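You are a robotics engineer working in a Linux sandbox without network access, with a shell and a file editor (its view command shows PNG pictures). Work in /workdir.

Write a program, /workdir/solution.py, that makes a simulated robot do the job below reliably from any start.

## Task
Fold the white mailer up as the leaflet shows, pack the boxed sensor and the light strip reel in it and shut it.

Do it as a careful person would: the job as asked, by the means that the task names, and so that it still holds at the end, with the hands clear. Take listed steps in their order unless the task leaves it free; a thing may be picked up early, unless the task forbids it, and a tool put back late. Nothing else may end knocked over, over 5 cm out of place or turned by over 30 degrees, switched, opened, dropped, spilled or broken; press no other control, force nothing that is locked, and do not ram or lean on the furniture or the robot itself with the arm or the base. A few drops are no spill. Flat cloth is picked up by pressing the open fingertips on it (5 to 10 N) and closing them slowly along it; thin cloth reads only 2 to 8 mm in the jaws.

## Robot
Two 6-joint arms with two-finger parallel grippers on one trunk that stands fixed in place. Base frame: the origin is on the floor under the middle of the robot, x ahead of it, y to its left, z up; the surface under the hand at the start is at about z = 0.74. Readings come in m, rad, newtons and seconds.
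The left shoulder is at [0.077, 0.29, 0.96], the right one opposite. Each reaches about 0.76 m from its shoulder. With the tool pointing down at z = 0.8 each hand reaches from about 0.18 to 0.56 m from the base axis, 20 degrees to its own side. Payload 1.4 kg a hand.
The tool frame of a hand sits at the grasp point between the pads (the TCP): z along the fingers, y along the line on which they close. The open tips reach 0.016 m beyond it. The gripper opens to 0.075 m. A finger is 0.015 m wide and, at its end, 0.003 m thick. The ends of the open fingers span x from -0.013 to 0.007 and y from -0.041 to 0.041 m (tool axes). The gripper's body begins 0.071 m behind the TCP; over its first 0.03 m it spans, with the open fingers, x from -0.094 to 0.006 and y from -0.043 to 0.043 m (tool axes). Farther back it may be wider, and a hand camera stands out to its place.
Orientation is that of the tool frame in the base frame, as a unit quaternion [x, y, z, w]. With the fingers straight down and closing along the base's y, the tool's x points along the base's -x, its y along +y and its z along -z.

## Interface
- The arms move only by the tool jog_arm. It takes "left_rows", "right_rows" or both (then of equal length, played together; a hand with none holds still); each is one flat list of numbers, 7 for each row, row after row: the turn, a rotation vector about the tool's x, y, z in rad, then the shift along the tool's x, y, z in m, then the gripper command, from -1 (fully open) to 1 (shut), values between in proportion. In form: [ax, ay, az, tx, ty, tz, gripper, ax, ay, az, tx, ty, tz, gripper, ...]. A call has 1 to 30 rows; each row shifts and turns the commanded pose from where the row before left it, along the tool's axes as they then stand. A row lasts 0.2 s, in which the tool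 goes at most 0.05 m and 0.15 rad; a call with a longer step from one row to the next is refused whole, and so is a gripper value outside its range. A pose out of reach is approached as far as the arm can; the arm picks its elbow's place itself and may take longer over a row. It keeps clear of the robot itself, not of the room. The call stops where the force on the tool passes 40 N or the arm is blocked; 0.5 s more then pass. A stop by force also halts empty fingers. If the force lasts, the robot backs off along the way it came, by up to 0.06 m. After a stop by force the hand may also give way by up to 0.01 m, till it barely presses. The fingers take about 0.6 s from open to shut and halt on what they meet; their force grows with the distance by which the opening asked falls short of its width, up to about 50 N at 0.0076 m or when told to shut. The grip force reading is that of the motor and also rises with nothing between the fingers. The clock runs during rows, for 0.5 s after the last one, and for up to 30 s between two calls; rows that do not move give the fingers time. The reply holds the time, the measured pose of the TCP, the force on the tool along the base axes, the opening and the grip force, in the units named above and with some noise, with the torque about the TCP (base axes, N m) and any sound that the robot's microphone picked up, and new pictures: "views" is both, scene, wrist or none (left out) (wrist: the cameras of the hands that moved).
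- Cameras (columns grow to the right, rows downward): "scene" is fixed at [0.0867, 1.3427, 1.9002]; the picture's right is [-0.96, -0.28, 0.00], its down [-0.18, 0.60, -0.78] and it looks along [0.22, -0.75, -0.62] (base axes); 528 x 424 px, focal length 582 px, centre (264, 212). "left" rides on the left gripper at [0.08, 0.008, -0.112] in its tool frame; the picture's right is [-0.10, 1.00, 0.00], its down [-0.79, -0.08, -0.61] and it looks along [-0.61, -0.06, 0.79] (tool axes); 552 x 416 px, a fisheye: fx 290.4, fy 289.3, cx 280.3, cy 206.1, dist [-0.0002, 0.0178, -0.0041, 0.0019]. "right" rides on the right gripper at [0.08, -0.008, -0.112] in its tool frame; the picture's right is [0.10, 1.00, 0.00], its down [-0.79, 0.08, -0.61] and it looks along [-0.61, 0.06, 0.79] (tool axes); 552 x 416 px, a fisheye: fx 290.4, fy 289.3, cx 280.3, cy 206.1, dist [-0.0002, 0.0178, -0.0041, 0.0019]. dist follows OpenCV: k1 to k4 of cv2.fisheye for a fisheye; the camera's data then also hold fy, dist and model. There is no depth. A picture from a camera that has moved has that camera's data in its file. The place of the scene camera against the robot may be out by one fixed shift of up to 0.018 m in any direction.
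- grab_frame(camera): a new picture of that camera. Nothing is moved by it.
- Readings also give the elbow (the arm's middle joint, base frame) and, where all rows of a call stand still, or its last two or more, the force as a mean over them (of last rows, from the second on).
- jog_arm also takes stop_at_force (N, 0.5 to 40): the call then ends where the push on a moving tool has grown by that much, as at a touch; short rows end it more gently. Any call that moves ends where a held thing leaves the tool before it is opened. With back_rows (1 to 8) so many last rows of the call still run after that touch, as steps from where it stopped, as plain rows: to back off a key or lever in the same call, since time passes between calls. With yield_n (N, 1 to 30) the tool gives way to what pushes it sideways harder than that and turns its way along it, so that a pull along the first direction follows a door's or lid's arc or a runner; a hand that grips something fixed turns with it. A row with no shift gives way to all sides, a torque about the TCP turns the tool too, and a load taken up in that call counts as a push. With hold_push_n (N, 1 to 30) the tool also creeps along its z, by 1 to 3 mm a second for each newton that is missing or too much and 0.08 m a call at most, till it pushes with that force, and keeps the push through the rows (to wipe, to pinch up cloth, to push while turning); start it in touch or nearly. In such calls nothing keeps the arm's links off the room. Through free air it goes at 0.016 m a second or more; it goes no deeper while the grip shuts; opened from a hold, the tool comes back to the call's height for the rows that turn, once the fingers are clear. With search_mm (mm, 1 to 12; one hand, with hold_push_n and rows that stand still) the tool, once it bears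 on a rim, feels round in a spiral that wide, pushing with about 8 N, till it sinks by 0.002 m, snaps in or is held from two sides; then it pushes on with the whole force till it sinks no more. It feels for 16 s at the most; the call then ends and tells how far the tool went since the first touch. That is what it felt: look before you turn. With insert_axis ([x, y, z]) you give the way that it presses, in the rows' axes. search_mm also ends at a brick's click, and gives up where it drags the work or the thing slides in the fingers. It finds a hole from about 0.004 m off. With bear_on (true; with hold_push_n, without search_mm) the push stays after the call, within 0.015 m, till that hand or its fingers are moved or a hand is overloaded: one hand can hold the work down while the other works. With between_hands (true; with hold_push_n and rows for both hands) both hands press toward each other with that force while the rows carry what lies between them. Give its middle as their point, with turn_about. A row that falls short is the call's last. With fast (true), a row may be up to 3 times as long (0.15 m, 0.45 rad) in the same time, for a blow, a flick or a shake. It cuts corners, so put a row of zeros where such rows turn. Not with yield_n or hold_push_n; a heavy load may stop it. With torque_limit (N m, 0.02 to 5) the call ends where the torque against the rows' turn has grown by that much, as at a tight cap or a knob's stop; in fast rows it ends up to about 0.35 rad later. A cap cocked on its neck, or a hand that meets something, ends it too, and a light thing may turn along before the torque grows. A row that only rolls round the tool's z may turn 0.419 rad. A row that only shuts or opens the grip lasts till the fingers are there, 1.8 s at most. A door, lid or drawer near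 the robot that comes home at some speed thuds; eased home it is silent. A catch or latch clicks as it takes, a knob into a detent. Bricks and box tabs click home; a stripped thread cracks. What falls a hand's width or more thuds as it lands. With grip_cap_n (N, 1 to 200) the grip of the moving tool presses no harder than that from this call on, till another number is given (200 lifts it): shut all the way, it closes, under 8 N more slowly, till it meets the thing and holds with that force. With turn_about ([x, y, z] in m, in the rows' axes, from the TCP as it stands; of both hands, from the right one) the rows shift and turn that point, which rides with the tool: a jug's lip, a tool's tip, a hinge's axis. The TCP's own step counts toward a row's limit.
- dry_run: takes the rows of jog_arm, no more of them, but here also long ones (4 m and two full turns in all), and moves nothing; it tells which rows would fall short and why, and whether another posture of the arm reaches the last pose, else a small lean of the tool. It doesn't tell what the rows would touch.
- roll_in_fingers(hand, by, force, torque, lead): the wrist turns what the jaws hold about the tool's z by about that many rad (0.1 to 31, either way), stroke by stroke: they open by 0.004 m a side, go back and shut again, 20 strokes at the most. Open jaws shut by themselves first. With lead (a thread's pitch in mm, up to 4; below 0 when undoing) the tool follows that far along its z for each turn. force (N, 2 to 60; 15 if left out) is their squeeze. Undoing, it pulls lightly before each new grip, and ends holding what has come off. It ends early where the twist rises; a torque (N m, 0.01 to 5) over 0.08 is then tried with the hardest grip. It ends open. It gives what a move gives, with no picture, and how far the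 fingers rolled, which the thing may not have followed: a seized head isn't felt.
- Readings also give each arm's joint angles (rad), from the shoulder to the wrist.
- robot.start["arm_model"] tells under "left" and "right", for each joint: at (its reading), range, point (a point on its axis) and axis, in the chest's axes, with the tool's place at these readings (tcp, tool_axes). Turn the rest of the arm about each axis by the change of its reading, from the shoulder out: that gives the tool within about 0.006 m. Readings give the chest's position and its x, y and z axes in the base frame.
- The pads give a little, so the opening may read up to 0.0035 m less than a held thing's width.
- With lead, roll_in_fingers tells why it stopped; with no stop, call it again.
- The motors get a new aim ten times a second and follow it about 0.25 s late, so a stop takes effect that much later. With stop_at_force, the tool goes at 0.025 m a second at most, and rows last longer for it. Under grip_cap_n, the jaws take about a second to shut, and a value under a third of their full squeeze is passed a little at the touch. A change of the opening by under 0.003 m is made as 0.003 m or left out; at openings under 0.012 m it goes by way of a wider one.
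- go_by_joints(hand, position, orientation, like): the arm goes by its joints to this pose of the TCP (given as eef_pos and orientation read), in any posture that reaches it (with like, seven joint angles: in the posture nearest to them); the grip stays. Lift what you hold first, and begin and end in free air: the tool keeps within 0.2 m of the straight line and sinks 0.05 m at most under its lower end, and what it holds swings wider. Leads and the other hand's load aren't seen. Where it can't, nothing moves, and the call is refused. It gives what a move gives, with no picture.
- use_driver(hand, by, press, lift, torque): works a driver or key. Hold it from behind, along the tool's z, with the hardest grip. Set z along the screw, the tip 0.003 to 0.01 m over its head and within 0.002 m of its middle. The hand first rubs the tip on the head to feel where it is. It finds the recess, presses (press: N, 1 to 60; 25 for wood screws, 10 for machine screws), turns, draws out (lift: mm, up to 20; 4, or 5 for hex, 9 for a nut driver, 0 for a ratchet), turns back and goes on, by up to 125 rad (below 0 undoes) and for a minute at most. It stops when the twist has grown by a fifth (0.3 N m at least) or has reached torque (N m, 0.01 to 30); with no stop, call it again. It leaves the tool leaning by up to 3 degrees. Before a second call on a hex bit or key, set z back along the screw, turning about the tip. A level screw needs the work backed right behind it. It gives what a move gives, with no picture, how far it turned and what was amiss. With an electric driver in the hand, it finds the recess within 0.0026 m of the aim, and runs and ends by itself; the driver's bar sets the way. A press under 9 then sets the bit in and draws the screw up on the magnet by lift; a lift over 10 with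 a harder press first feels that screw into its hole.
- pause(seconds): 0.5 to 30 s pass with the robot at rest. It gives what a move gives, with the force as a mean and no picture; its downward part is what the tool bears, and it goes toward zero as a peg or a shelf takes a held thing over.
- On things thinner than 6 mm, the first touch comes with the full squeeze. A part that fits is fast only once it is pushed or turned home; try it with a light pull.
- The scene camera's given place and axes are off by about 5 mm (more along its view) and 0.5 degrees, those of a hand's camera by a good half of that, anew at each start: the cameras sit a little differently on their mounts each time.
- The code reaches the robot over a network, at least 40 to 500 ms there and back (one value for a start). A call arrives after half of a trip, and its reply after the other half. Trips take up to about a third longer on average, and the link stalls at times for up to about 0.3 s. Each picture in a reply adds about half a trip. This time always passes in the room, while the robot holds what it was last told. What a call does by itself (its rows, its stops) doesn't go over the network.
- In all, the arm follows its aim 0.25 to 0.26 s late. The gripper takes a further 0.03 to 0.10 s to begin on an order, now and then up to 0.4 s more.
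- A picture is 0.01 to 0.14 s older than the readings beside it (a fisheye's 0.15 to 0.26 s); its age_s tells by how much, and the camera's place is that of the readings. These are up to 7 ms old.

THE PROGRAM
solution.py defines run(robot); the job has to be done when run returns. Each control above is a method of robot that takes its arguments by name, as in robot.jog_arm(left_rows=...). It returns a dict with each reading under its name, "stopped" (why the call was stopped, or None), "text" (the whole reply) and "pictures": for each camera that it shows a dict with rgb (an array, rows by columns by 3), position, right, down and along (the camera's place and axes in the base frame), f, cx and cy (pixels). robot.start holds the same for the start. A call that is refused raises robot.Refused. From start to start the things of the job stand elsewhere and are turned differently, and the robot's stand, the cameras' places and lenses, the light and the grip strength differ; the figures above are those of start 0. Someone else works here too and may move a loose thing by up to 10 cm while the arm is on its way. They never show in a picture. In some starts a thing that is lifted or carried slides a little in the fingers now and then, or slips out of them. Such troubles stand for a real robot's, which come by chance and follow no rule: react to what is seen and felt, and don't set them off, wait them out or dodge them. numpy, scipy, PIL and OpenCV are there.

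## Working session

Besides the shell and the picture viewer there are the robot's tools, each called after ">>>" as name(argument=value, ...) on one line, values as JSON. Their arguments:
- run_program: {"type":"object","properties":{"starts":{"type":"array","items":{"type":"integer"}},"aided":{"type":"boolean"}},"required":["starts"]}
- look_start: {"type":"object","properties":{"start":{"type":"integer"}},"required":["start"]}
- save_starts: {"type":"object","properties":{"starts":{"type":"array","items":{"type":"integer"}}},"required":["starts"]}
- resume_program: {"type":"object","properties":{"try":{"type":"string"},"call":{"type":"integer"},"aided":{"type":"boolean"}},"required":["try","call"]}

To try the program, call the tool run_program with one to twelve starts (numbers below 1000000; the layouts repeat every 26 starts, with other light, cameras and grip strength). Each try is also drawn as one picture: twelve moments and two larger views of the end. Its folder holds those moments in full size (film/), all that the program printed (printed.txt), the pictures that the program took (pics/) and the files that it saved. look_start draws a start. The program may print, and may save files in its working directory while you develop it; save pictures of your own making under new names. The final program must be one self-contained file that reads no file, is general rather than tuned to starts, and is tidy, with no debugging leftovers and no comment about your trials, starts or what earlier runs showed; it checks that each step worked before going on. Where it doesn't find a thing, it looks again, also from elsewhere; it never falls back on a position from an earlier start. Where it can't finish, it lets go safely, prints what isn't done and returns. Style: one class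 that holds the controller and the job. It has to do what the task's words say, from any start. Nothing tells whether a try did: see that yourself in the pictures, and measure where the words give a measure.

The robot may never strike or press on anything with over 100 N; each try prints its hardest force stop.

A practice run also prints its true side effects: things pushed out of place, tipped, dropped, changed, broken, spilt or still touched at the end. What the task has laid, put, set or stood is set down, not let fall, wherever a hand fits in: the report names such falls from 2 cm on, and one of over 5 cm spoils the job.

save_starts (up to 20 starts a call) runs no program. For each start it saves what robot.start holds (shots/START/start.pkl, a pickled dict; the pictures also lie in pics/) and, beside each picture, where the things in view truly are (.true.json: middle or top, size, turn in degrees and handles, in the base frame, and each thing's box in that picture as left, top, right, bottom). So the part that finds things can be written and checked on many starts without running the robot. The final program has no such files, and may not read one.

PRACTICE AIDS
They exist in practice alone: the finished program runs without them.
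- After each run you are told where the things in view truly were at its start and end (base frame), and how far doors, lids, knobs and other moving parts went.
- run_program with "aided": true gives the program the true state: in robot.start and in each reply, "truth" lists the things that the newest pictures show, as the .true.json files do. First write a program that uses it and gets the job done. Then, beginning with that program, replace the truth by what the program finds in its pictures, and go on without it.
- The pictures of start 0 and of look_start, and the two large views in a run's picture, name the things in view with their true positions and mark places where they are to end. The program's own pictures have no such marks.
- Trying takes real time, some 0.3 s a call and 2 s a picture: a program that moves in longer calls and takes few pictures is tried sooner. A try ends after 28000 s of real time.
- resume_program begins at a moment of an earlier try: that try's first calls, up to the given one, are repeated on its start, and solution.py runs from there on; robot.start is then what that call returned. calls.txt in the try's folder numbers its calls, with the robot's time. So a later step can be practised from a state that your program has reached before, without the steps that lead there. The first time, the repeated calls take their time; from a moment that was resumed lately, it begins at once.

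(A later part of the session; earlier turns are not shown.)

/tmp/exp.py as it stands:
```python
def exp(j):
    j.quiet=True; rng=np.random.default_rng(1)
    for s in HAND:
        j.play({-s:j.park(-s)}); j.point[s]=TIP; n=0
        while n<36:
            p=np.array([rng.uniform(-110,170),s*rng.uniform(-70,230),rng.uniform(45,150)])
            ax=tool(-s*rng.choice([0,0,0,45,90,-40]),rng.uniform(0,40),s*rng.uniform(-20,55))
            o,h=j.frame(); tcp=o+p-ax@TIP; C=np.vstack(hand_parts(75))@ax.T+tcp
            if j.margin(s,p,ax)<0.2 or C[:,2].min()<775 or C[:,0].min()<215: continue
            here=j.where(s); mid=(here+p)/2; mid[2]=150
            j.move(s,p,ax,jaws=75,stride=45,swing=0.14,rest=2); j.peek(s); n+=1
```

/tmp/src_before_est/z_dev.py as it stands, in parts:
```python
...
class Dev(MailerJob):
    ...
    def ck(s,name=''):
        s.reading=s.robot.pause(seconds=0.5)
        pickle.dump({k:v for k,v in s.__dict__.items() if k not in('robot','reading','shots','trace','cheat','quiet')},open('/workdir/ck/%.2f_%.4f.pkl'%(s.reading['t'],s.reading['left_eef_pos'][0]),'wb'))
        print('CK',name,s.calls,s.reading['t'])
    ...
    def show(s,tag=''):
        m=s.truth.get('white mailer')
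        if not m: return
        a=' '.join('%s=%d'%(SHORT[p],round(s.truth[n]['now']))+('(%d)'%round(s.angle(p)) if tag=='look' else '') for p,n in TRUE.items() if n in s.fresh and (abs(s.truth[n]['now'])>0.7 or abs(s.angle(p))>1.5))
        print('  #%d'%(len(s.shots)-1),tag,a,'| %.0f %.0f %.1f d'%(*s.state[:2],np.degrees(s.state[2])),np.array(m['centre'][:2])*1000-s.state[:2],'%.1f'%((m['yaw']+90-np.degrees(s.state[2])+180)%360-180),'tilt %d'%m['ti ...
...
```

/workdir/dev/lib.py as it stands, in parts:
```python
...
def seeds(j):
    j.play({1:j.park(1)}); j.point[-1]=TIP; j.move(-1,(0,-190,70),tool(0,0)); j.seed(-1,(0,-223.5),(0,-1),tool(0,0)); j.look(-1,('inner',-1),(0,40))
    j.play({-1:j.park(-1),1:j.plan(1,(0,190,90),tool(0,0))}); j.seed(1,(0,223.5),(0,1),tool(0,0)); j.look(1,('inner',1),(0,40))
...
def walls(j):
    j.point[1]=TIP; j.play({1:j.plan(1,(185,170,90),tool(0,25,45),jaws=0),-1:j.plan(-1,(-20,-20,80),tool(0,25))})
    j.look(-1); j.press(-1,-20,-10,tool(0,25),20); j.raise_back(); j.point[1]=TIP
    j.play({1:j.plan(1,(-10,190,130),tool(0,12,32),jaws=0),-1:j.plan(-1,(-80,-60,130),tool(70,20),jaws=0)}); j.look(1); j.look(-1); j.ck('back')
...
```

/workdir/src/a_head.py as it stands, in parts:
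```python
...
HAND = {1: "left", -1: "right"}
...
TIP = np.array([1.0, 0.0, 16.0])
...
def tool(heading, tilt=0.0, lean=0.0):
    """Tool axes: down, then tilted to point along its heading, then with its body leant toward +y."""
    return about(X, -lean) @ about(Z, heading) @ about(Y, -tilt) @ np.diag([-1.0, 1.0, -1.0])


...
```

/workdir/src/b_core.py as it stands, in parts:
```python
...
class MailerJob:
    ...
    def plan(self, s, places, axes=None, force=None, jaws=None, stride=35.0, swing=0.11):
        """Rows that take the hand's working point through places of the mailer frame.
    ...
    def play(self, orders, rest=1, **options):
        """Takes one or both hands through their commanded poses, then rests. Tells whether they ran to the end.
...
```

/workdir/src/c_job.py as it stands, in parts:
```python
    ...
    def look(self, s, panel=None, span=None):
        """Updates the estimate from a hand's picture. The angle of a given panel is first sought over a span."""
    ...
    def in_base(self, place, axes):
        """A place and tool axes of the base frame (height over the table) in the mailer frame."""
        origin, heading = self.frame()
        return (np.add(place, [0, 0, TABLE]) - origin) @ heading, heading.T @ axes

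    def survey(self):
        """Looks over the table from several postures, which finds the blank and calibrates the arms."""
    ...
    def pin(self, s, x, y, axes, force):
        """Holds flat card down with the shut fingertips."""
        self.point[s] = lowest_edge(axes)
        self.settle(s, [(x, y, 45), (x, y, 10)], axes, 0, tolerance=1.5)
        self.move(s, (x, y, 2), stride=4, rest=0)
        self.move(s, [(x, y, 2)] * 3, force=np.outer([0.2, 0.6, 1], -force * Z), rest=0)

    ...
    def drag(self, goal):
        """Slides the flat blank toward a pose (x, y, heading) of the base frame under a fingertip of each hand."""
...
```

```bash
cd /workdir; cat src/c_job.py src/d_fold.py
```

```text
    # ---------------------------------------------------------------- looking after the mailer

    def look(self, s, panel=None, span=None):
        """Updates the estimate from a hand's picture. The angle of a given panel is first sought over a span."""
        view = self.take_view(s)
        self.arrive(s, view["q"])
        start = self.state.copy()
        if panel:
            angles = np.radians(np.arange(span[0], span[1] + 1, 2.0))
            scores = []
            for start[ANGLE[panel]] in angles:
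                scores.append(self.match(view, start, panel))
            self.forget([ANGLE[panel]], angles[np.argmax(scores)], 0.1)
            start = self.state.copy()
        state, cov, edges = self.fit(view, start)
        found = edges["found"][~edges["rim"]]
        if found.sum() < 25 or found.mean() < 0.6:
            return False
        self.state, self.cov = state, cov
        return True

    def find_blank(self, view):
        """Seeks the flat blank anywhere in a view."""
        before, best = (self.state.copy(), self.cov.copy()), None
        self.arrive(view["s"], view["q"])
        for pose in self.search_mailer(view):
            self.forget(POSE, pose, [50, 50, 0.2])
            state, cov, edges = self.fit(view, self.state, (20, 14, 9, 6, 4, 3))
            found = edges["found"][~edges["rim"]]
            if found.sum() > 120 and found.mean() > 0.75 and (best is None or found.mean() > best[0]):
                best = found.mean(), state, cov
        self.state, self.cov = best[1:] if best else before
        return best is not None

    def in_base(self, place, axes):
        """A place and tool axes of the base frame (height over the table) in the mailer frame."""
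        origin, heading = self.frame()
        return (np.add(place, [0, 0, TABLE]) - origin) @ heading, heading.T @ axes

    def survey(self):
        """Looks over the table from several postures, which finds the blank and calibrates the arms."""
        postures = [((310, 170, 300), 0, 12), ((380, 130, 250), -50, 5), ((330, 330, 300), 25, 10), ((330, 170, 300), -10, 25)]
        views = {s: [] for s in HAND}
        for (x, y, z), heading, tilt in postures:
            self.play({s: self.plan(s, *self.in_base((x, s * y, z), tool(s * heading, tilt))) for s in HAND}, rest=2)
            for s in HAND:
                views[s].append(self.take_view(s))
        for s in HAND:
            self.calibrate_camera(views[s])
        found = False
        for pair in zip(*views.values()):
            for view in pair:
                if not found:
                    found = self.find_blank(view)
                    continue
                self.arrive(view["s"], view["q"])
                state, cov, edges = self.fit(view, self.state, (30, 20, 14, 9, 6, 4, 3))
                if edges["found"].sum() > 60 and edges["found"][~edges["rim"]].mean() > 0.75:
                    self.state, self.cov = state, cov
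        return found

    def margin(self, s, place, axes, point=TIP):
        """How far (rad) the arm is from a limit with a point of the hand at a place of the mailer frame."""
        origin, heading = self.frame()
        return inverse(s, origin + heading @ (place - axes @ point), heading @ axes)[1]

    def park(self, s):
        """Rows that take a hand up and out to its side."""
        self.point[s] = TIP
        place, axes = self.in_base((300, s * 330, 220), tool(0, 10))
        here = self.where(s)
        return self.plan(s, [(*here[:2], max(here[2], 110)), place], [self.frame()[1].T @ self.aim[s][1], axes], (0, 0, 0))

    def bear_down(self, s, x, y, axes, force, share=0.5):
        """Presses with both open fingertips and rocks the hand until the one on the tool's +y side bears its share."""
        self.move(s, (x, y, 2), stride=4, rest=0)
        self.move(s, (x, y, 2), force=-15 * Z, rest=1)
        rocker = unit(np.cross(axes[:, 1], Z))
        for _ in range(4):
            torque = np.array(self.reading[HAND[s] + "_wrist_torque"]) * 1000 @ self.frame()[1] @ rocker
            excess = torque / (15 * self.jaws[s]) + 0.5 - share
            if abs(excess) < 0.2:
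                break
            axes = about(rocker, 3 * np.clip(excess, -0.6, 0.6)) @ axes
            self.move(s, (x, y, 2), axes, rest=0)
        self.move(s, (x, y, 2), force=-force * Z, rest=0)
        return axes

    def press(self, s, x, y, axes, force, gap=75.0):
        """Holds flat card down with both open fingertips. Gives the tool axes at which they bear evenly."""
        self.point[s] = lowest_edge(axes)
        self.settle(s, [(x, y, 40), (x, y, 10)], axes, gap, tolerance=1.5)
        return self.bear_down(s, x, y, axes, force)

    def pin(self, s, x, y, axes, force):
        """Holds flat card down with the shut fingertips."""
        self.point[s] = lowest_edge(axes)
        self.settle(s, [(x, y, 45), (x, y, 10)], axes, 0, tolerance=1.5)
        self.move(s, (x, y, 2), stride=4, rest=0)
        self.move(s, [(x, y, 2)] * 3, force=np.outer([0.2, 0.6, 1], -force * Z), rest=0)

    def felt(self, s):
        """The force on a hand, in the mailer frame."""
        return np.array(self.reading[HAND[s] + "_force"]) @ self.frame()[1]

    def land(self, s, place):
        """Sets the working point down on a level surface, and learns from the touch how high the hand truly is."""
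        self.move(s, [place] * 2, force=[0 * Z, -7 * Z], stride=4)
        self.arrive(s, self.read_joints(s))
        tcp, axes, points, joints = self.true_arm(s)
        row = np.zeros((1, STATE_SIZE))
        row[0, ARM[s] + JOINTS] = np.cross(joints, tcp + axes @ self.point[s] - points)[:, 2] @ self.error_basis(s, self.last_posture[s])
        miss = place[2] - self.where(s)[2] - 0.1 * self.felt(s)[2]
        self.note("land", miss, self.felt(s), np.sqrt(row @ self.cov @ row.T).item())
        if self.felt(s)[2] > 3 and abs(miss) < 8:
            self.learn(row, [miss], 0.6)
        return place[2] - self.where(s)[2] - 0.1 * self.felt(s)[2]

    def let_go(self, s, rise=30):
        here = self.where(s)
        self.move(s, [here, here + 6 * Z, here + rise * Z], force=(0, 0, 0), rest=0)

    def drag(self, goal):
        """Slides the flat blank toward a pose (x, y, heading) of the base frame under a fingertip of each hand."""
        origin, heading = self.frame()
        swing = np.degrees((goal[2] - self.state[2] + np.pi) % (2 * np.pi) - np.pi)
        shift = np.array([goal[0] - origin[0], goal[1] - origin[1], 0]) @ heading
        axes = {s: heading.T @ tool(-s * 10, 8, s * 6) for s in HAND}

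        def route(grip, share, count=4):
            return np.array([shift * part + about(Z, swing * part) @ grip + 3 * Z for part in np.linspace(0, share, count)])

        def room(s, path):
            reach = min(self.margin(s, place + lift * Z, axes[s]) for place in path for lift in (-25, 60))
            return min(reach - 0.1, ((origin + path @ heading.T)[:, 0].min() - max(self.table_edge + 15, 310)) / 200)

        best = -np.inf, None, None
        for share in (1, 0.6, 0.35, 0.15):
            routes = [route(grip, share) for grip in GRIPS]
            rooms = {s: [room(s, path) for path in routes] for s in HAND}
            for i, j in np.ndindex(len(GRIPS), len(GRIPS)):
                apart = ((routes[i] - routes[j]) @ heading[1]).min()
                merit = min(rooms[1][i], rooms[-1][j], (apart - 160) / 600)
                best = max(best, (merit + share * (merit > 0), share, {1: GRIPS[i], -1: GRIPS[j]}), key=lambda option: option[0])
        _, share, grips = best
        self.note("drag", *best[:2], *grips.values())
        paths = {s: route(grips[s], share, int(share * (np.linalg.norm(shift) + 160 * abs(np.radians(swing))) / 18) + 2) for s in HAND}
        self.point = {s: lowest_edge(axes[s]) for s in HAND}
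        self.play({s: self.plan(s, [paths[s][0] + z * Z for z in (60, 9)], axes[s], jaws=0) for s in HAND})
        self.play({s: self.plan(s, [paths[s][0]] * 3, force=np.outer([0, -2, -5], Z), stride=4) for s in HAND}, rest=0)
        first, extra = {s: self.where(s) for s in HAND}, {s: 2.5 * unit(paths[s][1] - paths[s][0]) for s in HAND}
        for k in [*range(1, len(paths[1])), *[-1] * 8]:
            ahead = {s: paths[s][k] + first[s] - paths[s][0] for s in HAND}
            if k < 0 and max(np.linalg.norm(ahead[s] - self.where(s)) for s in HAND) < 4:
                break
            self.play({s: self.plan(s, ahead[s], force=extra[s] - 5 * Z, stride=9) for s in HAND}, rest=0)
            extra = {s: self.make_up(s, ahead[s], extra[s]) for s in HAND}
            self.note("drag", *[ahead[s] - self.where(s) for s in HAND], *extra.values(), trace=1)
        last = {s: self.where(s) for s in HAND}
        self.play({s: self.plan(s, [last[s] + z * Z for z in (0, 8, 70)], force=(0, 0, 0)) for s in HAND}, rest=2)
        before, after = (complex(*(each[1] - each[-1])[:2]) for each in (first, last))
        turned = np.angle(after / before)
        moved = (last[1] + last[-1] - turn(turned * Z) @ (first[1] + first[-1])) / 2
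        self.forget(POSE, [*(origin + heading @ moved)[:2], self.state[2] + turned], [10, 10, 0.08])
        self.note("expected", self.state[:2], np.degrees(self.state[2]))

    def seed(self, s, edge, outward, level, gap=75.0, lift=45, clear=4.0, cap=8.5):
        """Starts a fold: one fingertip presses inside the crease, the other pinches the free edge and lifts it."""
        edge, outward = np.array([*edge, 0.0]), np.array([*outward, 0.0])
        hinge, across = np.cross(outward, Z), np.sign(level[:, 1] @ outward) * Y
        self.point[s] = lowest_edge(level) + across * gap / 2
        edge = edge + clear * outward
        self.settle(s, edge + 35 * Z, about(hinge, -3) @ level, gap, tolerance=2)
        self.look(s)
        self.settle(s, edge + 8 * Z, tolerance=1.2)
        self.move(s, [edge] * 2, force=[0 * Z, -6 * Z], stride=4, rest=0)
        roll = -3.0
        for _ in range(8):
            self.move(s, edge, about(hinge, roll) @ level, -25 * Z, stride=4, rest=0)
            share = 0.5 - np.array(self.reading[HAND[s] + "_wrist_torque"]) * 1000 @ self.frame()[1] @ hinge / (25 * gap)
            self.note("share", roll, share, self.where(s), self.felt(s), trace=s)
            if 0.62 < share < 0.9:
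                break
            roll += np.clip(3.5 * (0.76 - share), -1.2, 1.8)
        self.set_jaws(s, gap - 24, cap, 5)
        self.point[s] = lowest_edge(level) - across * self.gap(s) / 2
        place = self.where(s) * [1, 1, 0] + 2 * Z
        self.note("gap", self.gap(s), place)
        self.move(s, [place] * 3, [about(hinge, part) @ level for part in (roll + 2, 28, lift)], np.outer([-30, -30, -23], Z), swing=0.07)
        self.note("gap", self.gap(s), self.where(s), self.felt(s), peek=s)
        self.set_jaws(s, 75, rest=2)
        self.move(s, [place + 4 * Z, place + 45 * Z], [about(hinge, lift) @ level, about(hinge, 10) @ level], (0, 0, 0))

    # ---------------------------------------------------------------- folding

    def assume(self, panel, degrees, spread=8.0):
        self.forget([ANGLE[panel]], np.radians(degrees), np.radians(spread))

    def wing_path(self, s, angles, push=2.2):
        """Places, tool axes and forces with which the jaws, as a fork round a wing of the lid, swing the back wall."""
        path = []
        for angle in angles:
            wing = np.interp(angle, [0, 10, 20, 40, 60, 80, 100, 130, 150], [45, 35, 25, 20, 15, 5, 0, -10, -16])
            slant = np.interp(angle, [0, 10, 20, 40, 60, 80, 140], [-25, -20, -10, 5, 15, 35, 45])
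            place = self.on_card(("wing", s), (185, s * 96, -1.5), {"back": angle, "lid": 0, ("wing", s): wing})[0]
            path.append((place, about(Y, -angle) @ tool(0, -slant, s * (90 - wing)), push * about(Y, -angle) @ Z))
        return zip(*path)

    def raise_back(self):
        shovel = tool(0, 25, 45)
        self.point[1] = TIP + 12.5 * Y
        self.settle(1, [(185, 152, 30), (185, 150, 9)], shovel, 25)
        self.move(1, (185, 150, 3), force=-1 * Z)
        self.follow(1, [(185, 125, 3), (185, 104, 3)], shovel, (0, -2, -1), stride=6)
        self.point[1] = TIP + 4 * Y
        self.move(1, (185, 94, 9), force=(0, -2, 0), jaws=9, stride=2)
        self.follow(1, *self.wing_path(1, [3, 10, 20, 34, 50, 68, 84]))
        self.follow(1, *self.wing_path(1, [66, 48], push=0.5))
        self.assume("back", 46)
        self.let_go(-1, 70)
        self.move(-1, (0, -150, 70), tool(0, 10, -35), jaws=0)
        self.pin(-1, 0, -149, tool(0, 10, -35), 28)
        self.follow(1, *self.wing_path(1, [68, 88, 106, 122, 134, 143, 149]))
        self.note("peak", peek=-1)
        self.robot.pause(seconds=3)
        self.follow(1, *self.wing_path(1, [130, 105, 80], push=0.7))
        self.assume("back", 76)
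        self.assume(("wing", 1), 4)
        self.move(1, self.where(1) - 65 * self.frame()[1].T @ self.aim[1][1][:, 2], force=(0, 0, 0), jaws=30)
        self.let_go(-1, 70)

    def hold_by_ear(self, s):
        """Takes a back ear and presses it onto the floor, which holds the mailer with its back wall upright."""
        def place(wall, ear):
            return self.on_card(("back ear", s), (88, s * 127, 0), {"back": wall, ("back ear", s): ear})[0]

        wall = self.angle("back")
        start, axes = place(wall, self.angle(("back ear", s))), tool(0, np.interp(wall, [62, 92], [22, 38]))
        self.point[s] = TIP
        self.move(s, start - 70 * axes[:, 2], axes, (0, 0, 0), 34)
        self.settle(s, start, tolerance=2.5)
        self.set_jaws(s, 0, 35, 5)
        self.note("gap", self.gap(s))
        self.move(s, [place(80, 88), place(92, 88), place(92, 88)], tool(0, 38, -s * 3), [-X, -X - 4 * Z, -10 * Z], stride=8)
        self.assume("back", 91, 1)
        self.assume(("back ear", s), 88, 3)

    def front_path(self, angles, push=None):
        """Places, tool axes and forces with which the shut right fingers swing the front wall.

        Up to half way they push on its free edge, which friction then carries up; farther on they push on its face.
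        """
        path = []
        for angle in angles:
            axes = about(Y, -np.interp(angle, [40, 90, 140], [17, 5, -8])) @ tool(90, 28)
            edge, card = self.on_card("front", (-119, 68, -1.5), {"front": angle})
            face = self.on_card("front", (-106, 68, -5), {"front": angle})[0]
            depth = min(np.interp(angle, [40, 70], [self.depth, 14]), edge[2] / -axes[2, 2])
            share, force = np.interp(angle, [75, 95], [0, 1]), push or np.interp(angle, [120, 145, 162], [4.5, 10, 20])
            lift = np.interp(angle, [0, 17], [-1.5, force]) * card[:, 2]
            along = np.interp(angle, [0, 20, 45, 70], [6, 5.5, 3.5, 0]) * card[:, 0]
            path.append(((1 - share) * (edge + axes @ [0, 3.5 + depth / 7, depth]) + share * face, axes, lift + along))
        return zip(*path)

    def raise_front(self):
        start = self.angle("front")
        self.depth = min(14, 1.5 + max(start, 0))
        angles = [start] + [angle for angle in (3, 7, 12, 18, 25, 34, 46, 60, 74, 88, 104, 120, 134, 144, 152, 158, 162) if angle > start + 2]
        places, axes, forces = self.front_path(angles)
        self.point[-1] = lowest_edge(axes[0])
        self.settle(-1, [places[0] + [-6, 0, 50], places[0] + [-6, 0, 6]], axes[0], 0)
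        self.move(-1, [places[0] - 6 * X, places[0], places[0]], force=[-Z, 3 * X - Z, forces[0]], stride=3)
        self.note("touch", places[0] - self.where(-1), self.felt(-1))
        self.move(-1, places[1:6], axes[1:6], forces[1:6], stride=4)
        self.note("flick", places[5] - self.where(-1), self.felt(-1), peek=1)
        self.follow(-1, places[6:], axes[6:], forces[6:], stride=6)
        self.robot.pause(seconds=2)
        self.note("peak", self.where(-1), peek=1)
        self.follow(-1, *self.front_path([150, 128, 104, 80], push=1))
        self.assume("front", 90)
        for s in HAND:
            self.assume(("front ear", s), -30, 12)
        self.move(-1, [self.where(-1) + [-10, 0, 50], (-60, -30, 130)], force=(0, 0, 0))

    def back_ear_path(self, s, angles, push=2.5):
        """Places, tool axes and forces with which shut fingers swing a back ear in."""
        path = []
        for angle in angles:
            share = np.clip(angle / 135, 0, 1)
            place, card = self.on_card(("back ear", s), (71, s * 130, -7), {("back ear", s): angle})
            path.append((place, tool(s * 15 * share, 38 * share, s * (43 - 15 * share)), push * card[:, 2]))
        return zip(*path)

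    def fold_back_ear(self, s):
        places, axes, forces = self.back_ear_path(s, [0, 20, 42, 64, 86, 106, 124, 140, 152])
        clear = places[0] - 12 * unit(forces[0])
        self.point[s] = TIP
        self.move(s, clear - 70 * axes[0][:, 2] + 30 * Z, axes[0], (0, 0, 0), 0)
        self.settle(s, [clear - 30 * axes[0][:, 2], clear], tolerance=2)
        self.follow(s, places[1:], axes[1:], forces[1:])
        self.note("peak", peek=s)
        self.follow(s, *self.back_ear_path(s, [125, 98, 70], push=0.5))
        self.assume(("back ear", s), 78)
        self.move(s, self.where(s) - 90 * self.frame()[1].T @ self.aim[s][1][:, 2], force=(0, 0, 0))

    def front_ear_path(self, s, angles, wall=None):
        """Places and tool axes of jaws that hold a front ear from above."""
        path = []
        for angle in angles:
            place, card = self.on_card(("front ear", s), (-93, s * 124, 0), {("front ear", s): angle, "front": wall or self.angle("front")})
            path.append((place, card @ np.c_[-s * Y, -s * Z, X]))
        return zip(*path)

    def fold_front_ear(self, s):
        (place, _), (_, axes) = self.front_ear_path(s, [max(self.angle(("front ear", s)) + 20, -10), 22])
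        self.point[s] = TIP
        self.move(s, place - 70 * axes[:, 2], axes, (0, 0, 0), 60)
        self.settle(s, place, tolerance=2.5)
        self.set_jaws(s, 0, 20, 5)
        self.note("gap", self.gap(s))
        self.move(s, *self.front_ear_path(s, range(30, 160, 18), 87), swing=0.14, rest=4)
        self.note("peak", peek=-s)
        self.move(s, *self.front_ear_path(s, [135, 115], 87), swing=0.14, rest=0)
        self.move(s, *self.front_ear_path(s, [100, 85], 92), swing=0.14)
        self.assume(("front ear", s), 83)
        self.set_jaws(s, 30)
        self.move(s, self.where(s) + 60 * Z)

    def side_path(self, s, angles, push=2.3):
        """Places, tool axes and forces with which the jaws, as a fork round the inner wall, swing the outer wall."""
        path = []
        for angle in angles:
            inner = np.interp(angle, [0, 40], [45, 10])
            place = self.on_card(("inner", s), (-5, s * 178, -1.5), {("outer", s): angle, ("top", s): 0, ("inner", s): inner})[0]
            path.append((place, tool(0, 15, s * (90 - angle - inner)), push * about(X, s * angle) @ Z))
        return zip(*path)

    def raise_side(self, s):
        shovel = tool(0, 15, s * 45)
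        self.point[s] = TIP + s * 22.5 * Y
        self.settle(s, [(-5, s * 240, 40), (-5, s * 232, 9)], shovel, 45, tolerance=2)
        self.move(s, (-5, s * 225, 3), force=-1 * Z, rest=0)
        self.follow(s, [(-5, s * 205, 3), (-5, s * 187, 3)], shovel, (0, -s * 2, -1), stride=6)
        self.point[s] = TIP + s * 4.5 * Y
        self.move(s, (-5, s * 176, 10), force=(0, -s * 2, 0), jaws=9, stride=2)
        self.follow(s, *self.side_path(s, [5, 14, 26, 42, 58, 74, 88]))
        self.note("peak", peek=-s)
        self.follow(s, *self.side_path(s, [66, 44], push=0.4))
        self.assume(("outer", s), 42)
        self.assume(("inner", s), 15)
        self.move(s, self.where(s) - 75 * self.frame()[1].T @ self.aim[s][1][:, 2], force=(0, 0, 0), jaws=25)

    def roll_path(self, s):
        """Places of the inner fingertip, tool axes, forces and openings for rolling the inner wall over and down.

        The stiff crease on top of the outer wall gives first only while the finger pushes close to it.
        """
        start = self.angle(("outer", s))
        steps = [  # outer, top and inner angle, distance from the inner crease, lean, opening, force
            (start - 14, 0, 20, 16, 68, 0, 0), (56, 2, 22, 15, 66, 0, 2), (72, 2, 22, 15, 60, 20, 2.2), (89, 4, 23, 15, 52, 45, 2.5),
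            (90, 10, 28, 14, 48, 45, 6), (90, 20, 31, 14, 46, 45, 10), (90, 38, 31, 14, 45, 45, 12), (90, 56, 31, 14, 45, 45, 13),
            (90, 74, 31, 14, 45, 45, 13.5), (90, 90, 33, 14, 42, 45, 14), (90, 85, 40, 26, 36, 48, 6), (90, 85, 50, 38, 26, 46, 4),
            (90, 85, 66, 42, 14, 32, 3)]
        path = []
        for outer, top, inner, along, lean, gap, force in steps:
            place, card = self.on_card(("inner", s), (-5, s * (163 + along), -1.5), {("outer", s): outer, ("top", s): top, ("inner", s): inner})
            push = card[:, 2] if top + inner < 100 else -Z
            path.append((place, tool(0, 15, s * lean), force * push, gap))
        return zip(*path)

    def lock_side(self, s):
        places, axes, forces, gaps = self.roll_path(s)
        self.point[s] = TIP
        self.move(s, [(-5, s * 250, self.where(s)[2]), places[0] - 50 * axes[0][:, 2], places[0]], axes[0], jaws=0)
        self.follow(s, places[1:], axes[1:], forces[1:], gaps[1:], finger=-s)
        self.point[s] = TIP + s * 5 * Y
        self.move(s, (-5, s * 95, 22), tool(0, 15), -2 * Z, jaws=10, stride=2)
        self.note("shut", self.gap(s), self.where(s), peek=s)
        self.set_jaws(s, 0, 20, 5)
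        self.note("squeezed", self.gap(s), self.where(s), peek=s)
```

```bash
cd /workdir; cat src/z_dev.py dev/lib.py dev/mk.sh dev/mock.py dev/view.py dev/zoom.py dev/off.py; ls runs | tail -5; nproc
```

```text
import pickle, os, glob
np.set_printoptions(precision=1, suppress=True, linewidth=200)
TRUE={'front':'front wall','back':'back wall','lid':'lid','tuck':'tuck flap'}; SHORT={'front':'F','back':'B','lid':'LID','tuck':'TUCK'}
for _s in HAND:
    for _n,_t,_k in (('front ear','front ear','fe'),('back ear','back ear','be'),('outer','outer wall','o'),('top','wall top','t'),('inner','inner wall','i'),('wing','lid wing','w')):
        TRUE[_n,_s]=HAND[_s]+' '+_t; SHORT[_n,_s]=HAND[_s][0].upper()+_k
class Spy:
    def __init__(s,r,j): s.r=r; s.j=j; s.start=r.start; s.Refused=r.Refused
    def __getattr__(s,n):
        def f(**k):
            o=getattr(s.r,n)(**k); s.j.calls+=1; s.j.soak(o)
            if n=='jog_arm':
                x=[l for l in o['text'].split('\n') if l and not l.startswith(('left_','right_','t:','chest','pictures','stops so')) and 'joints allow' not in l]
                if x or o['stopped']: print('   !!',s.j.calls,str(x)[:150])
            return o
        return f
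class Dev(MailerJob):
    def __init__(s,robot):
        s.calls=0; s.truth={}; s.shots=[]; s.fresh=set(); s.quiet=False; s.trace=0; s.cheat=True
        super().__init__(Spy(robot,s))
        if robot.start['t']>0:
            key=lambda f:(round(abs(float(f[12:].split('_')[0])-robot.start['t'])*0.01+abs(float(f[12:-4].split('_')[1])-robot.start['left_eef_pos'][0]),3),-os.path.getmtime(f))
            s.__dict__.update(pickle.load(open(min(glob.glob('/workdir/ck/*.pkl'),key=key),'rb'))); s.quiet=False
        s.soak(robot.start)
    def soak(s,r):
        for t in r.get('truth',[]) or []:
            n=t['name'].replace('white mailer ',''); s.truth[n]=t; s.fresh.add(n)
        seen={t['name'].replace('white mailer ',''):t for t in r.get('truth',[]) or []}
        for w in('front','back'):
            for h in HAND:
                e=seen.get(TRUE[w+' ear',h])
                if e and TRUE[w] not in seen:
                    x=np.array(e['axis'])*h*(1 if w=='back' else -1); d=np.radians(s.truth['white mailer']['yaw']+90)
                    s.truth[TRUE[w]]=dict(s.truth.get(TRUE[w],{}),now=np.degrees(np.arctan2(x[2],(x[0]*np.cos(d)+x[1]*np.sin(d))*(1 if w=='back' else -1)))); s.fresh.add(TRUE[w])
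    def ck(s,name=''):
        s.reading=s.robot.pause(seconds=0.5)
        pickle.dump({k:v for k,v in s.__dict__.items() if k not in('robot','reading','shots','trace','cheat','quiet')},open('/workdir/ck/%.2f_%.4f.pkl'%(s.reading['t'],s.reading['left_eef_pos'][0]),'wb'))
        print('CK',name,s.calls,s.reading['t'])
    def make_view(s,h,pic):
        s.shots.append(dict(cam=HAND[h],pic=pic,tag=str(s.calls),read={k:v for k,v in s.reading.items() if k not in('pictures','truth')},truth=dict(s.truth),fresh=set(s.fresh),state=s.state.copy(),cov=s.cov.copy(),rising={k:v.copy() for k,v in s.rising.items()},white=dict(s.white)))
        return super().make_view(h,pic)
    def peek(s,*cams,tag=''):
        s.fresh=set()
        for c in cams:
            p=s.robot.grab_frame(camera=HAND.get(c,c))['pictures'][HAND.get(c,c)]
            if c in HAND: s.make_view(c,p)
            else: s.shots.append(dict(cam=c,pic=p,tag=str(s.calls)))
        if not s.quiet: s.show(tag)
    def show(s,tag=''):
        m=s.truth.get('white mailer')
        if not m: return
        a=' '.join('%s=%d'%(SHORT[p],round(s.truth[n]['now']))+('(%d)'%round(s.angle(p)) if tag=='look' else '') for p,n in TRUE.items() if n in s.fresh and (abs(s.truth[n]['now'])>0.7 or abs(s.angle(p))>1.5))
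        print('  #%d'%(len(s.shots)-1),tag,a,'| %.0f %.0f %.1f d'%(*s.state[:2],np.degrees(s.state[2])),np.array(m['centre'][:2])*1000-s.state[:2],'%.1f'%((m['yaw']+90-np.degrees(s.state[2])+180)%360-180),'tilt %d'%m['tilt'] if m['tilt'] else '')
    def look(s,*a,**k):
        s.fresh=set(); s.doubt(POSE,[3,3,0.03]) if s.cheat else 0; ok=super().look(*a,**k)
        if not s.quiet or not ok: s.show('look' if ok else 'LOOKFAIL')
        if s.cheat: s.adopt()
        if s.cheat and not ok: ok=super().look(a[0]); s.adopt(); print('   again',ok,s.state[:2],np.degrees(s.state[2]).round(1))
        return ok
    def adopt(s):
        for p,n in TRUE.items():
            if n in s.truth: s.forget([ANGLE[p]],np.radians(s.truth[n]['now']),0.01)
    def note(s,tag,*v,peek=None,trace=None):
        if s.quiet or (trace and not s.trace): return
        if trace and s.trace>1: s.fresh=set(); [s.robot.grab_frame(camera=c) for c in ('scene',HAND[-trace])]; tag=' '.join('%s=%d'%(SHORT[p],round(s.truth[n]['now'])) for p,n in TRUE.items() if n in s.fresh and abs(s.truth[n]['now']-s.angle(p))>3)
        print('  ',tag,*[np.round(x,2) if np.ndim(x)==0 else np.round(x,1) for x in v])
        if peek is not None: s.peek(peek)
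    def say(s,h): print('  ',HAND[h][0],s.where(h),'F',np.array(s.reading[HAND[h]+'_force'])@s.frame()[1],'g%.1f'%s.gap(h))
def run(robot):
    j=Dev(robot)
    try: exp(j)
    except AssertionError: print('ASSERT')
    finally: pickle.dump(j.shots,open('shots.pkl','wb'))
def seta(j,**k):
    for p,n in SHORT.items():
        if n in k: j.state[ANGLE[p]]=np.radians(k[n])
def cheatpose(j):
    j.robot.grab_frame(camera='scene'); m=j.truth['white mailer']; j.state[:3]=m['centre'][0]*1000,m['centre'][1]*1000+3,np.radians(m['yaw']+90); j.adopt()
def roll(j,s):
    P,A,F,G=j.roll_path(s); j.point[s]=TIP
    j.move(s,[(-5,s*250,j.where(s)[2]),P[0]-50*A[0][:,2],P[0]],A[0],jaws=0)
    j.follow(s,P[1:],A[1:],F[1:],G[1:],finger=-s); j.peek(s,-s)
def seeds(j):
    j.play({1:j.park(1)}); j.point[-1]=TIP; j.move(-1,(0,-190,70),tool(0,0)); j.seed(-1,(0,-223.5),(0,-1),tool(0,0)); j.look(-1,('inner',-1),(0,40))
    j.play({-1:j.park(-1),1:j.plan(1,(0,190,90),tool(0,0))}); j.seed(1,(0,223.5),(0,1),tool(0,0)); j.look(1,('inner',1),(0,40))
    j.point[1]=TIP; j.move(1,(170,100,70),tool(0,40)); j.seed(1,(176,136),(0,1),tool(0,40),66,40); j.look(1,('wing',1),(0,40))
def walls(j):
    j.point[1]=TIP; j.play({1:j.plan(1,(185,170,90),tool(0,25,45),jaws=0),-1:j.plan(-1,(-20,-20,80),tool(0,25))})
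    j.look(-1); j.press(-1,-20,-10,tool(0,25),20); j.raise_back(); j.point[1]=TIP
    j.play({1:j.plan(1,(-10,190,130),tool(0,12,32),jaws=0),-1:j.plan(-1,(-80,-60,130),tool(70,20),jaws=0)}); j.look(1); j.look(-1); j.ck('back')
    j.pin(1,-15,149,tool(0,12,32),26); j.raise_front(); j.look(-1); j.ck('front'); assert j.angle('front')>70
def ears(j):
    j.move(-1,(0,-200,150),tool(0,10,-30)); j.look(-1)
    j.fold_back_ear(-1); assert j.look(-1); j.ck('rbe'); j.fold_front_ear(-1); assert j.look(-1); j.ck('rfe')
    j.let_go(1,80); j.move(-1,(-15,-150,110),tool(0,12,-32),jaws=0); j.pin(-1,-15,-149,tool(0,12,-32),26); j.look(1)
    j.fold_back_ear(1); assert j.look(1); j.ck('lbe'); j.fold_front_ear(1); j.look(1); j.ck('ears')
def side1(j):
    j.let_go(-1,70); j.move(-1,(-5,-240,100),tool(0,15,-45)); j.move(1,(-10,90,140),tool(0,20)); j.look(1)
    j.hold_by_ear(1); j.look(-1); j.raise_side(-1); j.look(-1); j.ck('raised')
#!/bin/bash
cd /workdir; cat - > /tmp/exp.py; cat src/a_head.py src/b_core.py src/c_job.py src/d_fold.py src/z_dev.py dev/lib.py /tmp/exp.py > solution.py; python3 dev/mock.py "$@"
"""kinematic stand-in with clearance checks. usage: mock.py START | mock.py ckTIME"""
import pickle,json,sys,os,io,contextlib,numpy as np,glob,inspect,warnings
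from scipy.spatial import cKDTree, Delaunay
warnings.simplefilter('ignore')
os.chdir('/tmp')
G={}; exec(compile(open('/workdir/solution.py').read(),'solution.py','exec'),G); globals().update({k:v for k,v in G.items() if not k.startswith('__')})
arg=sys.argv[1] if len(sys.argv)>1 else '11'
cache={}
def cloud(gap):
    g=int(gap/8)*8
    if g not in cache:
        P=[]
        for part in hand_parts(g):
            d=part[:,None]+(part[None]-part[:,None])*np.linspace(0,1,9)[:,None,None,None]; P.append(d.reshape(-1,3))
        P=np.vstack(P); cache[g]=P[np.unique(np.round(P/5),axis=0,return_index=True)[1]]
    return cache[g]
FL=np.argwhere(LABELS[::3,::3]>=0)*3; FK=LABELS[FL[:,0],FL[:,1]]; FP=np.c_[FL-300,0*FK]
rep={}
def body(s,tcp,R,gap):
    q=inverse(s,tcp,R)[0]; P=forward(s,q)[2]; w=tcp+R@[-44,0,-166.3]
    links=np.vstack([np.linspace(P[2],P[3],8),np.linspace(P[3],w,3)])
    return cloud(gap)@R.T+tcp,links
def check(j,s,others):
    st=[f.function for f in inspect.stack(0) if f.filename=='solution.py' and f.function not in('order','rows_to','plan','move','settle','play','follow','<dictcomp>','run')]
    ln=[f.lineno for f in inspect.stack(0) if f.function=='exp']
    key='%s:%s %s'%(ln[0]-L0 if ln else '','/'.join(st[-2::-1][-2:]),HAND[s][0]); tcp,R=j.aim[s]; C,L=body(s,tcp,R,j.jaws[s]); far=C[cloud(j.jaws[s])[:,2]<-12]
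    C2,L2=body(-s,*j.aim[-s],j.jaws[-s]); T=cKDTree(C2)
    rots,sh=place_panels(j.state); W=np.einsum('nij,nj->ni',rots[FK],FP)+sh[FK]; up=W[:,2]>748
    A=np.vstack([C,L]); r=np.r_[np.zeros(len(C)),np.full(len(L),35)]
    trunk=(np.linalg.norm(np.maximum(np.c_[A[:,0]-155,abs(A[:,1])-200,A[:,2]-860],0),axis=1)-r).min()
    v=dict(ik=inverse(s,tcp,R)[1]*100,table=far[:,2].min()-740,trunk=trunk,hand=min(T.query(C)[0].min(),T.query(L)[0].min()-35,cKDTree(L2).query(C)[0].min()-35,cKDTree(L2).query(L)[0].min()-70))
    tc,Rc=others[:2]; Cc,Lc=body(s,tc,Rc,j.jaws[s]); A=np.vstack([Cc,Lc])
    v['cmdtrunk']=(np.linalg.norm(np.maximum(np.c_[A[:,0]-155,abs(A[:,1])-200,A[:,2]-860],0),axis=1)-np.r_[np.zeros(len(Cc)),np.full(len(Lc),35)]).min()
    v['cmdik']=inverse(s,tc,Rc)[1]*100
    Cd,Ld=body(-s,*j.command[-s],j.jaws[-s]); v['cmdhand']=min(T.query(Cc)[0].min(),cKDTree(Cd).query(Cc)[0].min(),cKDTree(Ld).query(Lc)[0].min()-70)
    if up.any():
        d,i=cKDTree(W[up]).query(far)
        for k in set(FK[up][i[d<8]]): v[SHORT[PANELS[k]]]=d[FK[up][i]==k].min()
    for k,x in v.items():
        if x<dict(ik=8,table=6,trunk=15,hand=20,cmdtrunk=15,cmdhand=15,cmdik=1).get(k,6): rep.setdefault(key,{})[k]=min(x,rep.get(key,{}).get(k,99))
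L0=[i for i,l in enumerate(open('/workdir/solution.py')) if l.startswith('def exp')][0]
class Robot:
    class Refused(Exception): pass
    def __init__(s):
        s.start=pickle.load(open('/workdir/shots/%s/start.pkl'%(11 if arg[:2]=='ck' else arg),'rb')); s.s=dict(s.start); s.s['text']=''; s.s['stopped']=None
        if arg[:2]=='ck':
            f=max(glob.glob('/workdir/ck/%s*'%arg[2:]),key=os.path.getmtime); s.start['t']=float(f[12:].split('_')[0]); s.start['left_eef_pos']=[float(f[12:-4].split('_')[1]),0,1]
    def sync(s):
        j=s.j
        for h in HAND:
            q=inverse(h,*j.aim[h])[0]; p,R=forward(h,q-j.joint_error(h,q,j.rising[h],j.state))[:2]
            s.s[HAND[h]+'_eef_pos']=list(p/1000); s.s[HAND[h]+'_orientation']=list(Rotation.from_matrix(R).as_quat()); s.s[HAND[h]+'_finger_gap']=max(j.jaws[h],65*(j.cap[h]<100 and j.jaws[h]==0))/1000
        return dict(s.s)
    def jog_arm(s,**k):
        assert len({len(v) for n,v in k.items() if 'rows' in n})==1
        for h in HAND.values():
            if h+'_rows' in k: r=np.reshape(k[h+'_rows'],(-1,7)); assert 0<len(r)<=30 and abs(r[:,6]).max()<=1
        s.s['t']+=0.7+0.2*len(r); return s.sync()
    def pause(s,seconds): return s.sync()
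    def grab_frame(s,camera): return dict(s.s)
r=Robot(); Dev=G['Dev']; rt=Dev.order
def rows_to(j,s,q,g):
    o=rt(j,s,q,g); check(j,s,o); return o
def survey(j):
    m=[t for c in('scene','left','right') for t in json.load(open('/workdir/shots/%s/pics/000_%s.true.json'%(arg,c)))['things'] if t['name']=='white mailer'][0]
    j.play({s:j.plan(s,*j.in_base((330,s*170,300),tool(0,20))) for s in HAND}); j.state[:3]=m['centre'][0]*1000,m['centre'][1]*1000,np.radians(m['yaw']+90); return True
def look(j,s,panel=None,span=None,**k):
    if panel: j.state[ANGLE[panel]]=np.radians(np.mean(span))
    return True
Dev.note=lambda *a,**k:None; Dev.settle=lambda j,s,p,axes=None,jaws=None,tolerance=0,stride=35.:j.move(s,p,axes,(0,0,0),jaws,stride); Dev.order=rows_to; Dev.survey=survey; Dev.look=look; Dev.ck=Dev.peek=Dev.adopt=lambda *a,**k:None; G['MOCK']=True
buf=io.StringIO()
try:
    with contextlib.redirect_stdout(buf):
        j=Dev(r); r.j=j; j.reading=r.sync(); G['exp'](j)
finally:
    for k,v in rep.items(): print(k,' '.join('%s=%.0f'%x for x in v.items()))
    print('mock t=%.0f'%r.s['t'])
import sys,pickle,cv2,numpy as np,glob
# usage: view.py run idx-range cols scale
run=glob.glob('/workdir/runs/%s*'%sys.argv[1])[0]
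S=pickle.load(open(run+'/shots.pkl','rb'))
idx=eval('np.r_[%s]'%sys.argv[2]) if len(sys.argv)>2 and sys.argv[2]!='all' else range(len(S))
cols=int(sys.argv[3]) if len(sys.argv)>3 else 3
sc=float(sys.argv[4]) if len(sys.argv)>4 else 1
ims=[]
for i in idx:
    if i>=len(S): continue
    im=S[i]['pic']['rgb'][:,:,::-1].copy()
    im=(255*(im/255.)**0.7).astype(np.uint8)
    im=cv2.resize(im,(int(552*sc),int(416*sc)),interpolation=cv2.INTER_AREA if sc<1 else cv2.INTER_CUBIC)
    cv2.putText(im,'%d %s %s'%(i,S[i]['cam'][0],S[i]['tag']),(4,14),0,0.5,(0,255,255),1,cv2.LINE_AA); ims.append(im)
while len(ims)%cols: ims.append(ims[0]*0)
cv2.imwrite('/tmp/m.png',np.vstack([np.hstack(ims[i:i+cols]) for i in range(0,len(ims),cols)]))
print(len(S))
import sys,pickle,cv2,numpy as np,glob
# zoom.py run idx x0,y0,x1,y1 scale cols
run=glob.glob('/workdir/runs/%s*'%sys.argv[1])[0]; S=pickle.load(open(run+'/shots.pkl','rb'))
idx=eval('np.r_[%s]'%sys.argv[2]); x0,y0,x1,y1=eval(sys.argv[3]); sc=float(sys.argv[4]); cols=int(sys.argv[5]); ims=[]
for i in idx:
    im=S[i]['pic']['rgb'][y0:y1,x0:x1,::-1]; im=(255*(im/255.)**0.7).astype(np.uint8)
    im=cv2.resize(im,None,fx=sc,fy=sc,interpolation=cv2.INTER_CUBIC)
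    cv2.putText(im,'%d %s'%(i,S[i]['tag']),(4,14),0,0.5,(0,255,255),1,cv2.LINE_AA); ims.append(im)
while len(ims)%cols: ims.append(ims[0]*0)
cv2.imwrite('/tmp/m.png',np.vstack([np.hstack(ims[i:i+cols]) for i in range(0,len(ims),cols)]))
import pickle,time,json,sys,glob,warnings
warnings.simplefilter('ignore')
exec(open('/workdir/src/a_head.py').read()+open('/workdir/src/b_core.py').read())
np.set_printoptions(precision=1,suppress=True,linewidth=200)
class R: pass
def job(read):
    r=R(); r.start=read; return MailerJob(r)
def overlay(v,e,k=2,crop=None):
    im=(255*(v['picture']['rgb']/255.)**0.7).astype(np.uint8)[...,::-1]; im=cv2.resize(im,None,fx=k,fy=k,interpolation=cv2.INTER_CUBIC)
    for p,f,r in zip(e['pixel'],e['found'],e['rim']):
        cv2.circle(im,tuple(((p+0.5)*k-0.5).round().astype(int).tolist()),1,((255,0,0) if r else (0,255,255)) if f else ((255,0,255) if r else (0,0,255)),-1)
    return im if crop is None else im[int(crop[1]*k):int(crop[3]*k),int(crop[0]*k):int(crop[2]*k)]
058_start11
059_start11
060_start11
061_start11
062_start11
2
```

View /workdir/start0/pics/000_scene.png

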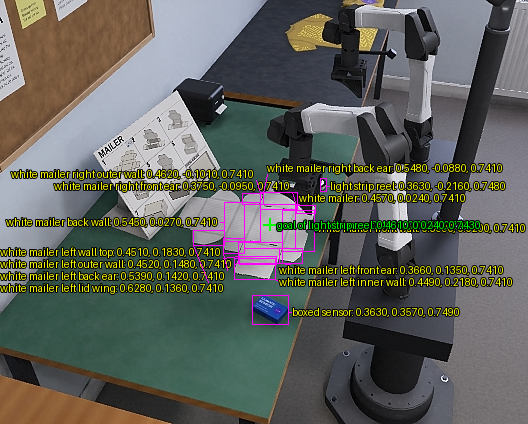

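```bash
cd /workdir; rm ck/*.pkl; python3 - <<'E'
s=open('dev/lib.py').read()
s=s.replace("""j.look(1); j.look(-1); j.ck('back')
    j.pin(1,-15,149""","""j.look(1); j.look(-1); j.ck('back')
def front(j):
    j.pin(1,-15,149""")
s+='''def prep(j):
    assert j.survey(); j.show('survey'); j.drag((402,0,0))
    j.point={1:TIP,-1:TIP}; j.play({s:j.plan(s,*j.in_base((330,s*170,250),tool(0,20)),jaws=75) for s in HAND},rest=2); j.look(1); j.look(-1); j.ck('dragged')
'''
open('dev/lib.py','w').write(s)
E
dev/mk.sh 11 <<'E'
def exp(j):
    prep(j); seeds(j); j.ck('seeds'); walls(j)
E
```

```text
2:walls/raise_back l Lw=1
mock t=139
```

>>> run_program(starts=[11], aided=true)

```text
start 11: the program ran to its end; ended at 186 s after 135 calls; force stops 0; side effects: none; picture: runs/063_start11/film.png
truly, at the start (base frame, m): white mailer middle [0.413, 0.002, 0.741], turned -74.0 degrees; boxed sensor middle [0.352, 0.436, 0.749], turned -175.0 degrees; white mailer inside top [0.417, 0.003, 0.743], turned -74.0 degrees; light strip reel middle [0.461, -0.386, 0.748], turned -156.0 degrees; white mailer right front ear middle [0.36, -0.132, 0.741], turned to -0.0 degrees (shut 90.0, open 0.0); white mailer right outer wall middle [0.447, -0.118, 0.741], turned to -0.0 degrees (shut 90.0, open 0.0); white mailer right wall top middle [0.456, -0.152, 0.741], turned to 0.0 degrees (shut 90.0, open 0.0); white mailer right inner wall middle [0.465, -0.185, 0.741], turned to 0.0 degrees (shut 90.0, open 0.0); white mailer left inner wall middle [0.361, 0.189, 0.741], turned to 0.0 degrees (shut 90.0, open 0.0); white mailer left wall top middle [0.37, 0.156, 0.741], turned to 0.0 degrees (shut 90.0, open 0.0); white mailer front wall middle [0.329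, -0.021, 0.741], turned to 0.0 degrees (shut 90.0, open 0.0); white mailer left outer wall middle [0.379, 0.123, 0.741], turned to -0.0 degrees (shut 90.0, open 0.0); white mailer left front ear middle [0.299, 0.09, 0.741], turned to -0.0 degrees (shut 90.0, open 0.0); white mailer left back ear middle [0.466, 0.136, 0.741], turned to 0.0 degrees (shut 90.0, open 0.0); white mailer right back ear middle [0.527, -0.085, 0.741], turned to 0.0 degrees (shut 90.0, open 0.0); white mailer back wall middle [0.498, 0.026, 0.741], turned to -0.0 degrees (shut 90.0, open 0.0)
truly, at the end (base frame, m): white mailer middle [0.401, -0.009, 0.742], turned -85.0 degrees; boxed sensor middle [0.352, 0.436, 0.749], turned -175.0 degrees; white mailer inside top [0.405, -0.008, 0.743], turned -85.0 degrees; light strip reel middle [0.461, -0.386, 0.748], turned -156.0 degrees; white mailer left lid wing middle [0.471, 0.103, 0.858], turned to 4.9 degrees (shut 90.0, open 0.0); white mailer left inner wall middle [0.385, 0.183, 0.752], turned to 19.9 degrees (shut 90.0, open 0.0); white mailer left wall top middle [0.388, 0.151, 0.742], turned to 0.2 degrees (shut 90.0, open 0.0); white mailer left back ear middle [0.455, 0.111, 0.771], turned to -0.9 degrees (shut 90.0, open 0.0); white mailer front wall middle [0.314, -0.016, 0.742], turned to 0.0 degrees (shut 90.0, open 0.0); white mailer right front ear middle [0.324, -0.13, 0.742], turned to 1.4 degrees (shut 90.0, open 0.0); white mailer left outer wall middle [0.391, 0.116, 0.742], turned to 0.0 degrees (shut 90.0, open 0.0); white mailer right lid wing middle [0.491, -0.107, 0.857], turned to 0.0 degrees (shut 90.0, open 0.0); white mailer lid middle [0.482, -0.002, 0.857], turned to 1.3 degrees (shut 90.0, open 0.0); white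 mailer right outer wall middle [0.412, -0.133, 0.741], turned to -0.0 degrees (shut 90.0, open 0.0); white mailer tuck flap middle [0.498, -0.001, 0.938], turned to 0.1 degrees (shut 90.0, open 0.0); white mailer left front ear middle [0.305, 0.099, 0.742], turned to 0.0 degrees (shut 90.0, open 0.0)
truly, parts that move: white mailer right front ear turns from 90 (shut) to 0 (open) degrees: -0 at the start, -0 to 1.4 on the way, 1.4 at the end; white mailer right outer wall turns from 90 (shut) to 0 (open) degrees: -0 at the start, -0.1 to 1.3 on the way, -0 at the end; white mailer right wall top turns from 90 (shut) to 0 (open) degrees: 0 at the start, 0 to 1.3 on the way, 0.6 at the end; white mailer right inner wall turns from 90 (shut) to 0 (open) degrees: 0 at the start, 0 to 49.6 on the way, 20.3 at the end; white mailer left inner wall turns from 90 (shut) to 0 (open) degrees: 0 at the start, 0 to 48.8 on the way, 19.9 at the end; white mailer left wall top turns from 90 (shut) to 0 (open) degrees: 0 at the start, 0 to 1.7 on the way, 0.2 at the end; white mailer front wall turns from 90 (shut) to 0 (open) degrees: 0 at the start, 0 to 0 on the way, 0 at the end; white mailer left outer wall turns from 90 (shut) to 0 (open) degrees: -0 at the start, -0.1 to -0 on the way, 0 at the end
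  #7 survey  | 412 5 15.7 d [ 0.7 -3.2] 0.3 
   drag 1.25 1 [  0 190   0] [   0 -190    0]
   expected [401.4   0.1] -0.43
  #8 look  | 406 -0 4.5 d [ 2.  -1.8] -0.5 
  #9 look  | 408 2 4.8 d [ 0.4 -3.6] -0.8 
CK dragged 23 27.0
  #10 look  | 409 1 4.6 d [-0.8 -3.4] -0.6 
   gap 70.4 [  -0.1 -151.4    2. ]
   gap 60.7 [  -1.5 -152.2   -2.4] [-2.8 -2.1 22.8]
  #11  Rt=1 Ri=50 | 409 1 4.6 d [-0.8 -3.4] -0.6 
  #12 look Ri=20(23) | 408 5 4.7 d [ 1.5 -4.6] -0.7 
  #13 look Ri=20(20) | 408 3 4.6 d [ 1.4 -2.8] -0.6 
   gap 70.0 [  0.  152.8   2. ]
   gap 61.0 [ -0.9 153.3  -3.6] [-2.4  1.8 22. ]
  #14  Lt=2 Li=49 Ri=20 | 408 3 4.6 d [ 1.4 -2.8] -0.6 
  #15 look Li=20(23) Ri=20(20) | 408 0 4.7 d [ 1.5 -2.3] -0.7 
  #16 look Li=20(20) | 411 -0 4.2 d [-1.3 -1.7] -0.2 
   gap 62.1 [165.2  77.6   2. ]
   gap 50.0 [170.5  79.6  -6.2] [ 1.4  3.1 20.7]
  #17  Li=20 Lw=41 | 411 -0 4.2 d [-0.3 -2.7] -0.2 
  #18 look Li=20(20) Lw=13(12) | 407 -4 4.3 d [-1.8 -2.8] -0.3 
CK seeds 83 116.7
  #19 look Li=20(20) Lw=13(13) Ri=20(20) | 406 -2 4.2 d [-1.5 -4.5] -0.2 
   peak
  #20  B=138 LID=11 Lbe=-4 Lw=-4 Rfe=1 Rbe=-4 Ri=20 | 406 -2 4.2 d [-5.5 -6.5] 0.8 
  #21 look B=77(78) LID=1(0) Lbe=-1(0) Li=20(20) Lw=5(9) Rfe=1(0) | 402 -4 5.3 d [-1.  -5.1] -0.3 
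  #22 look B=77(78) LID=1(1) Lbe=-1(-1) Li=20(20) Lw=5(5) Rfe=1(1) | 403 -4 4.8 d [-1.5 -5.1] 0.2 
CK back 135 185.5
```

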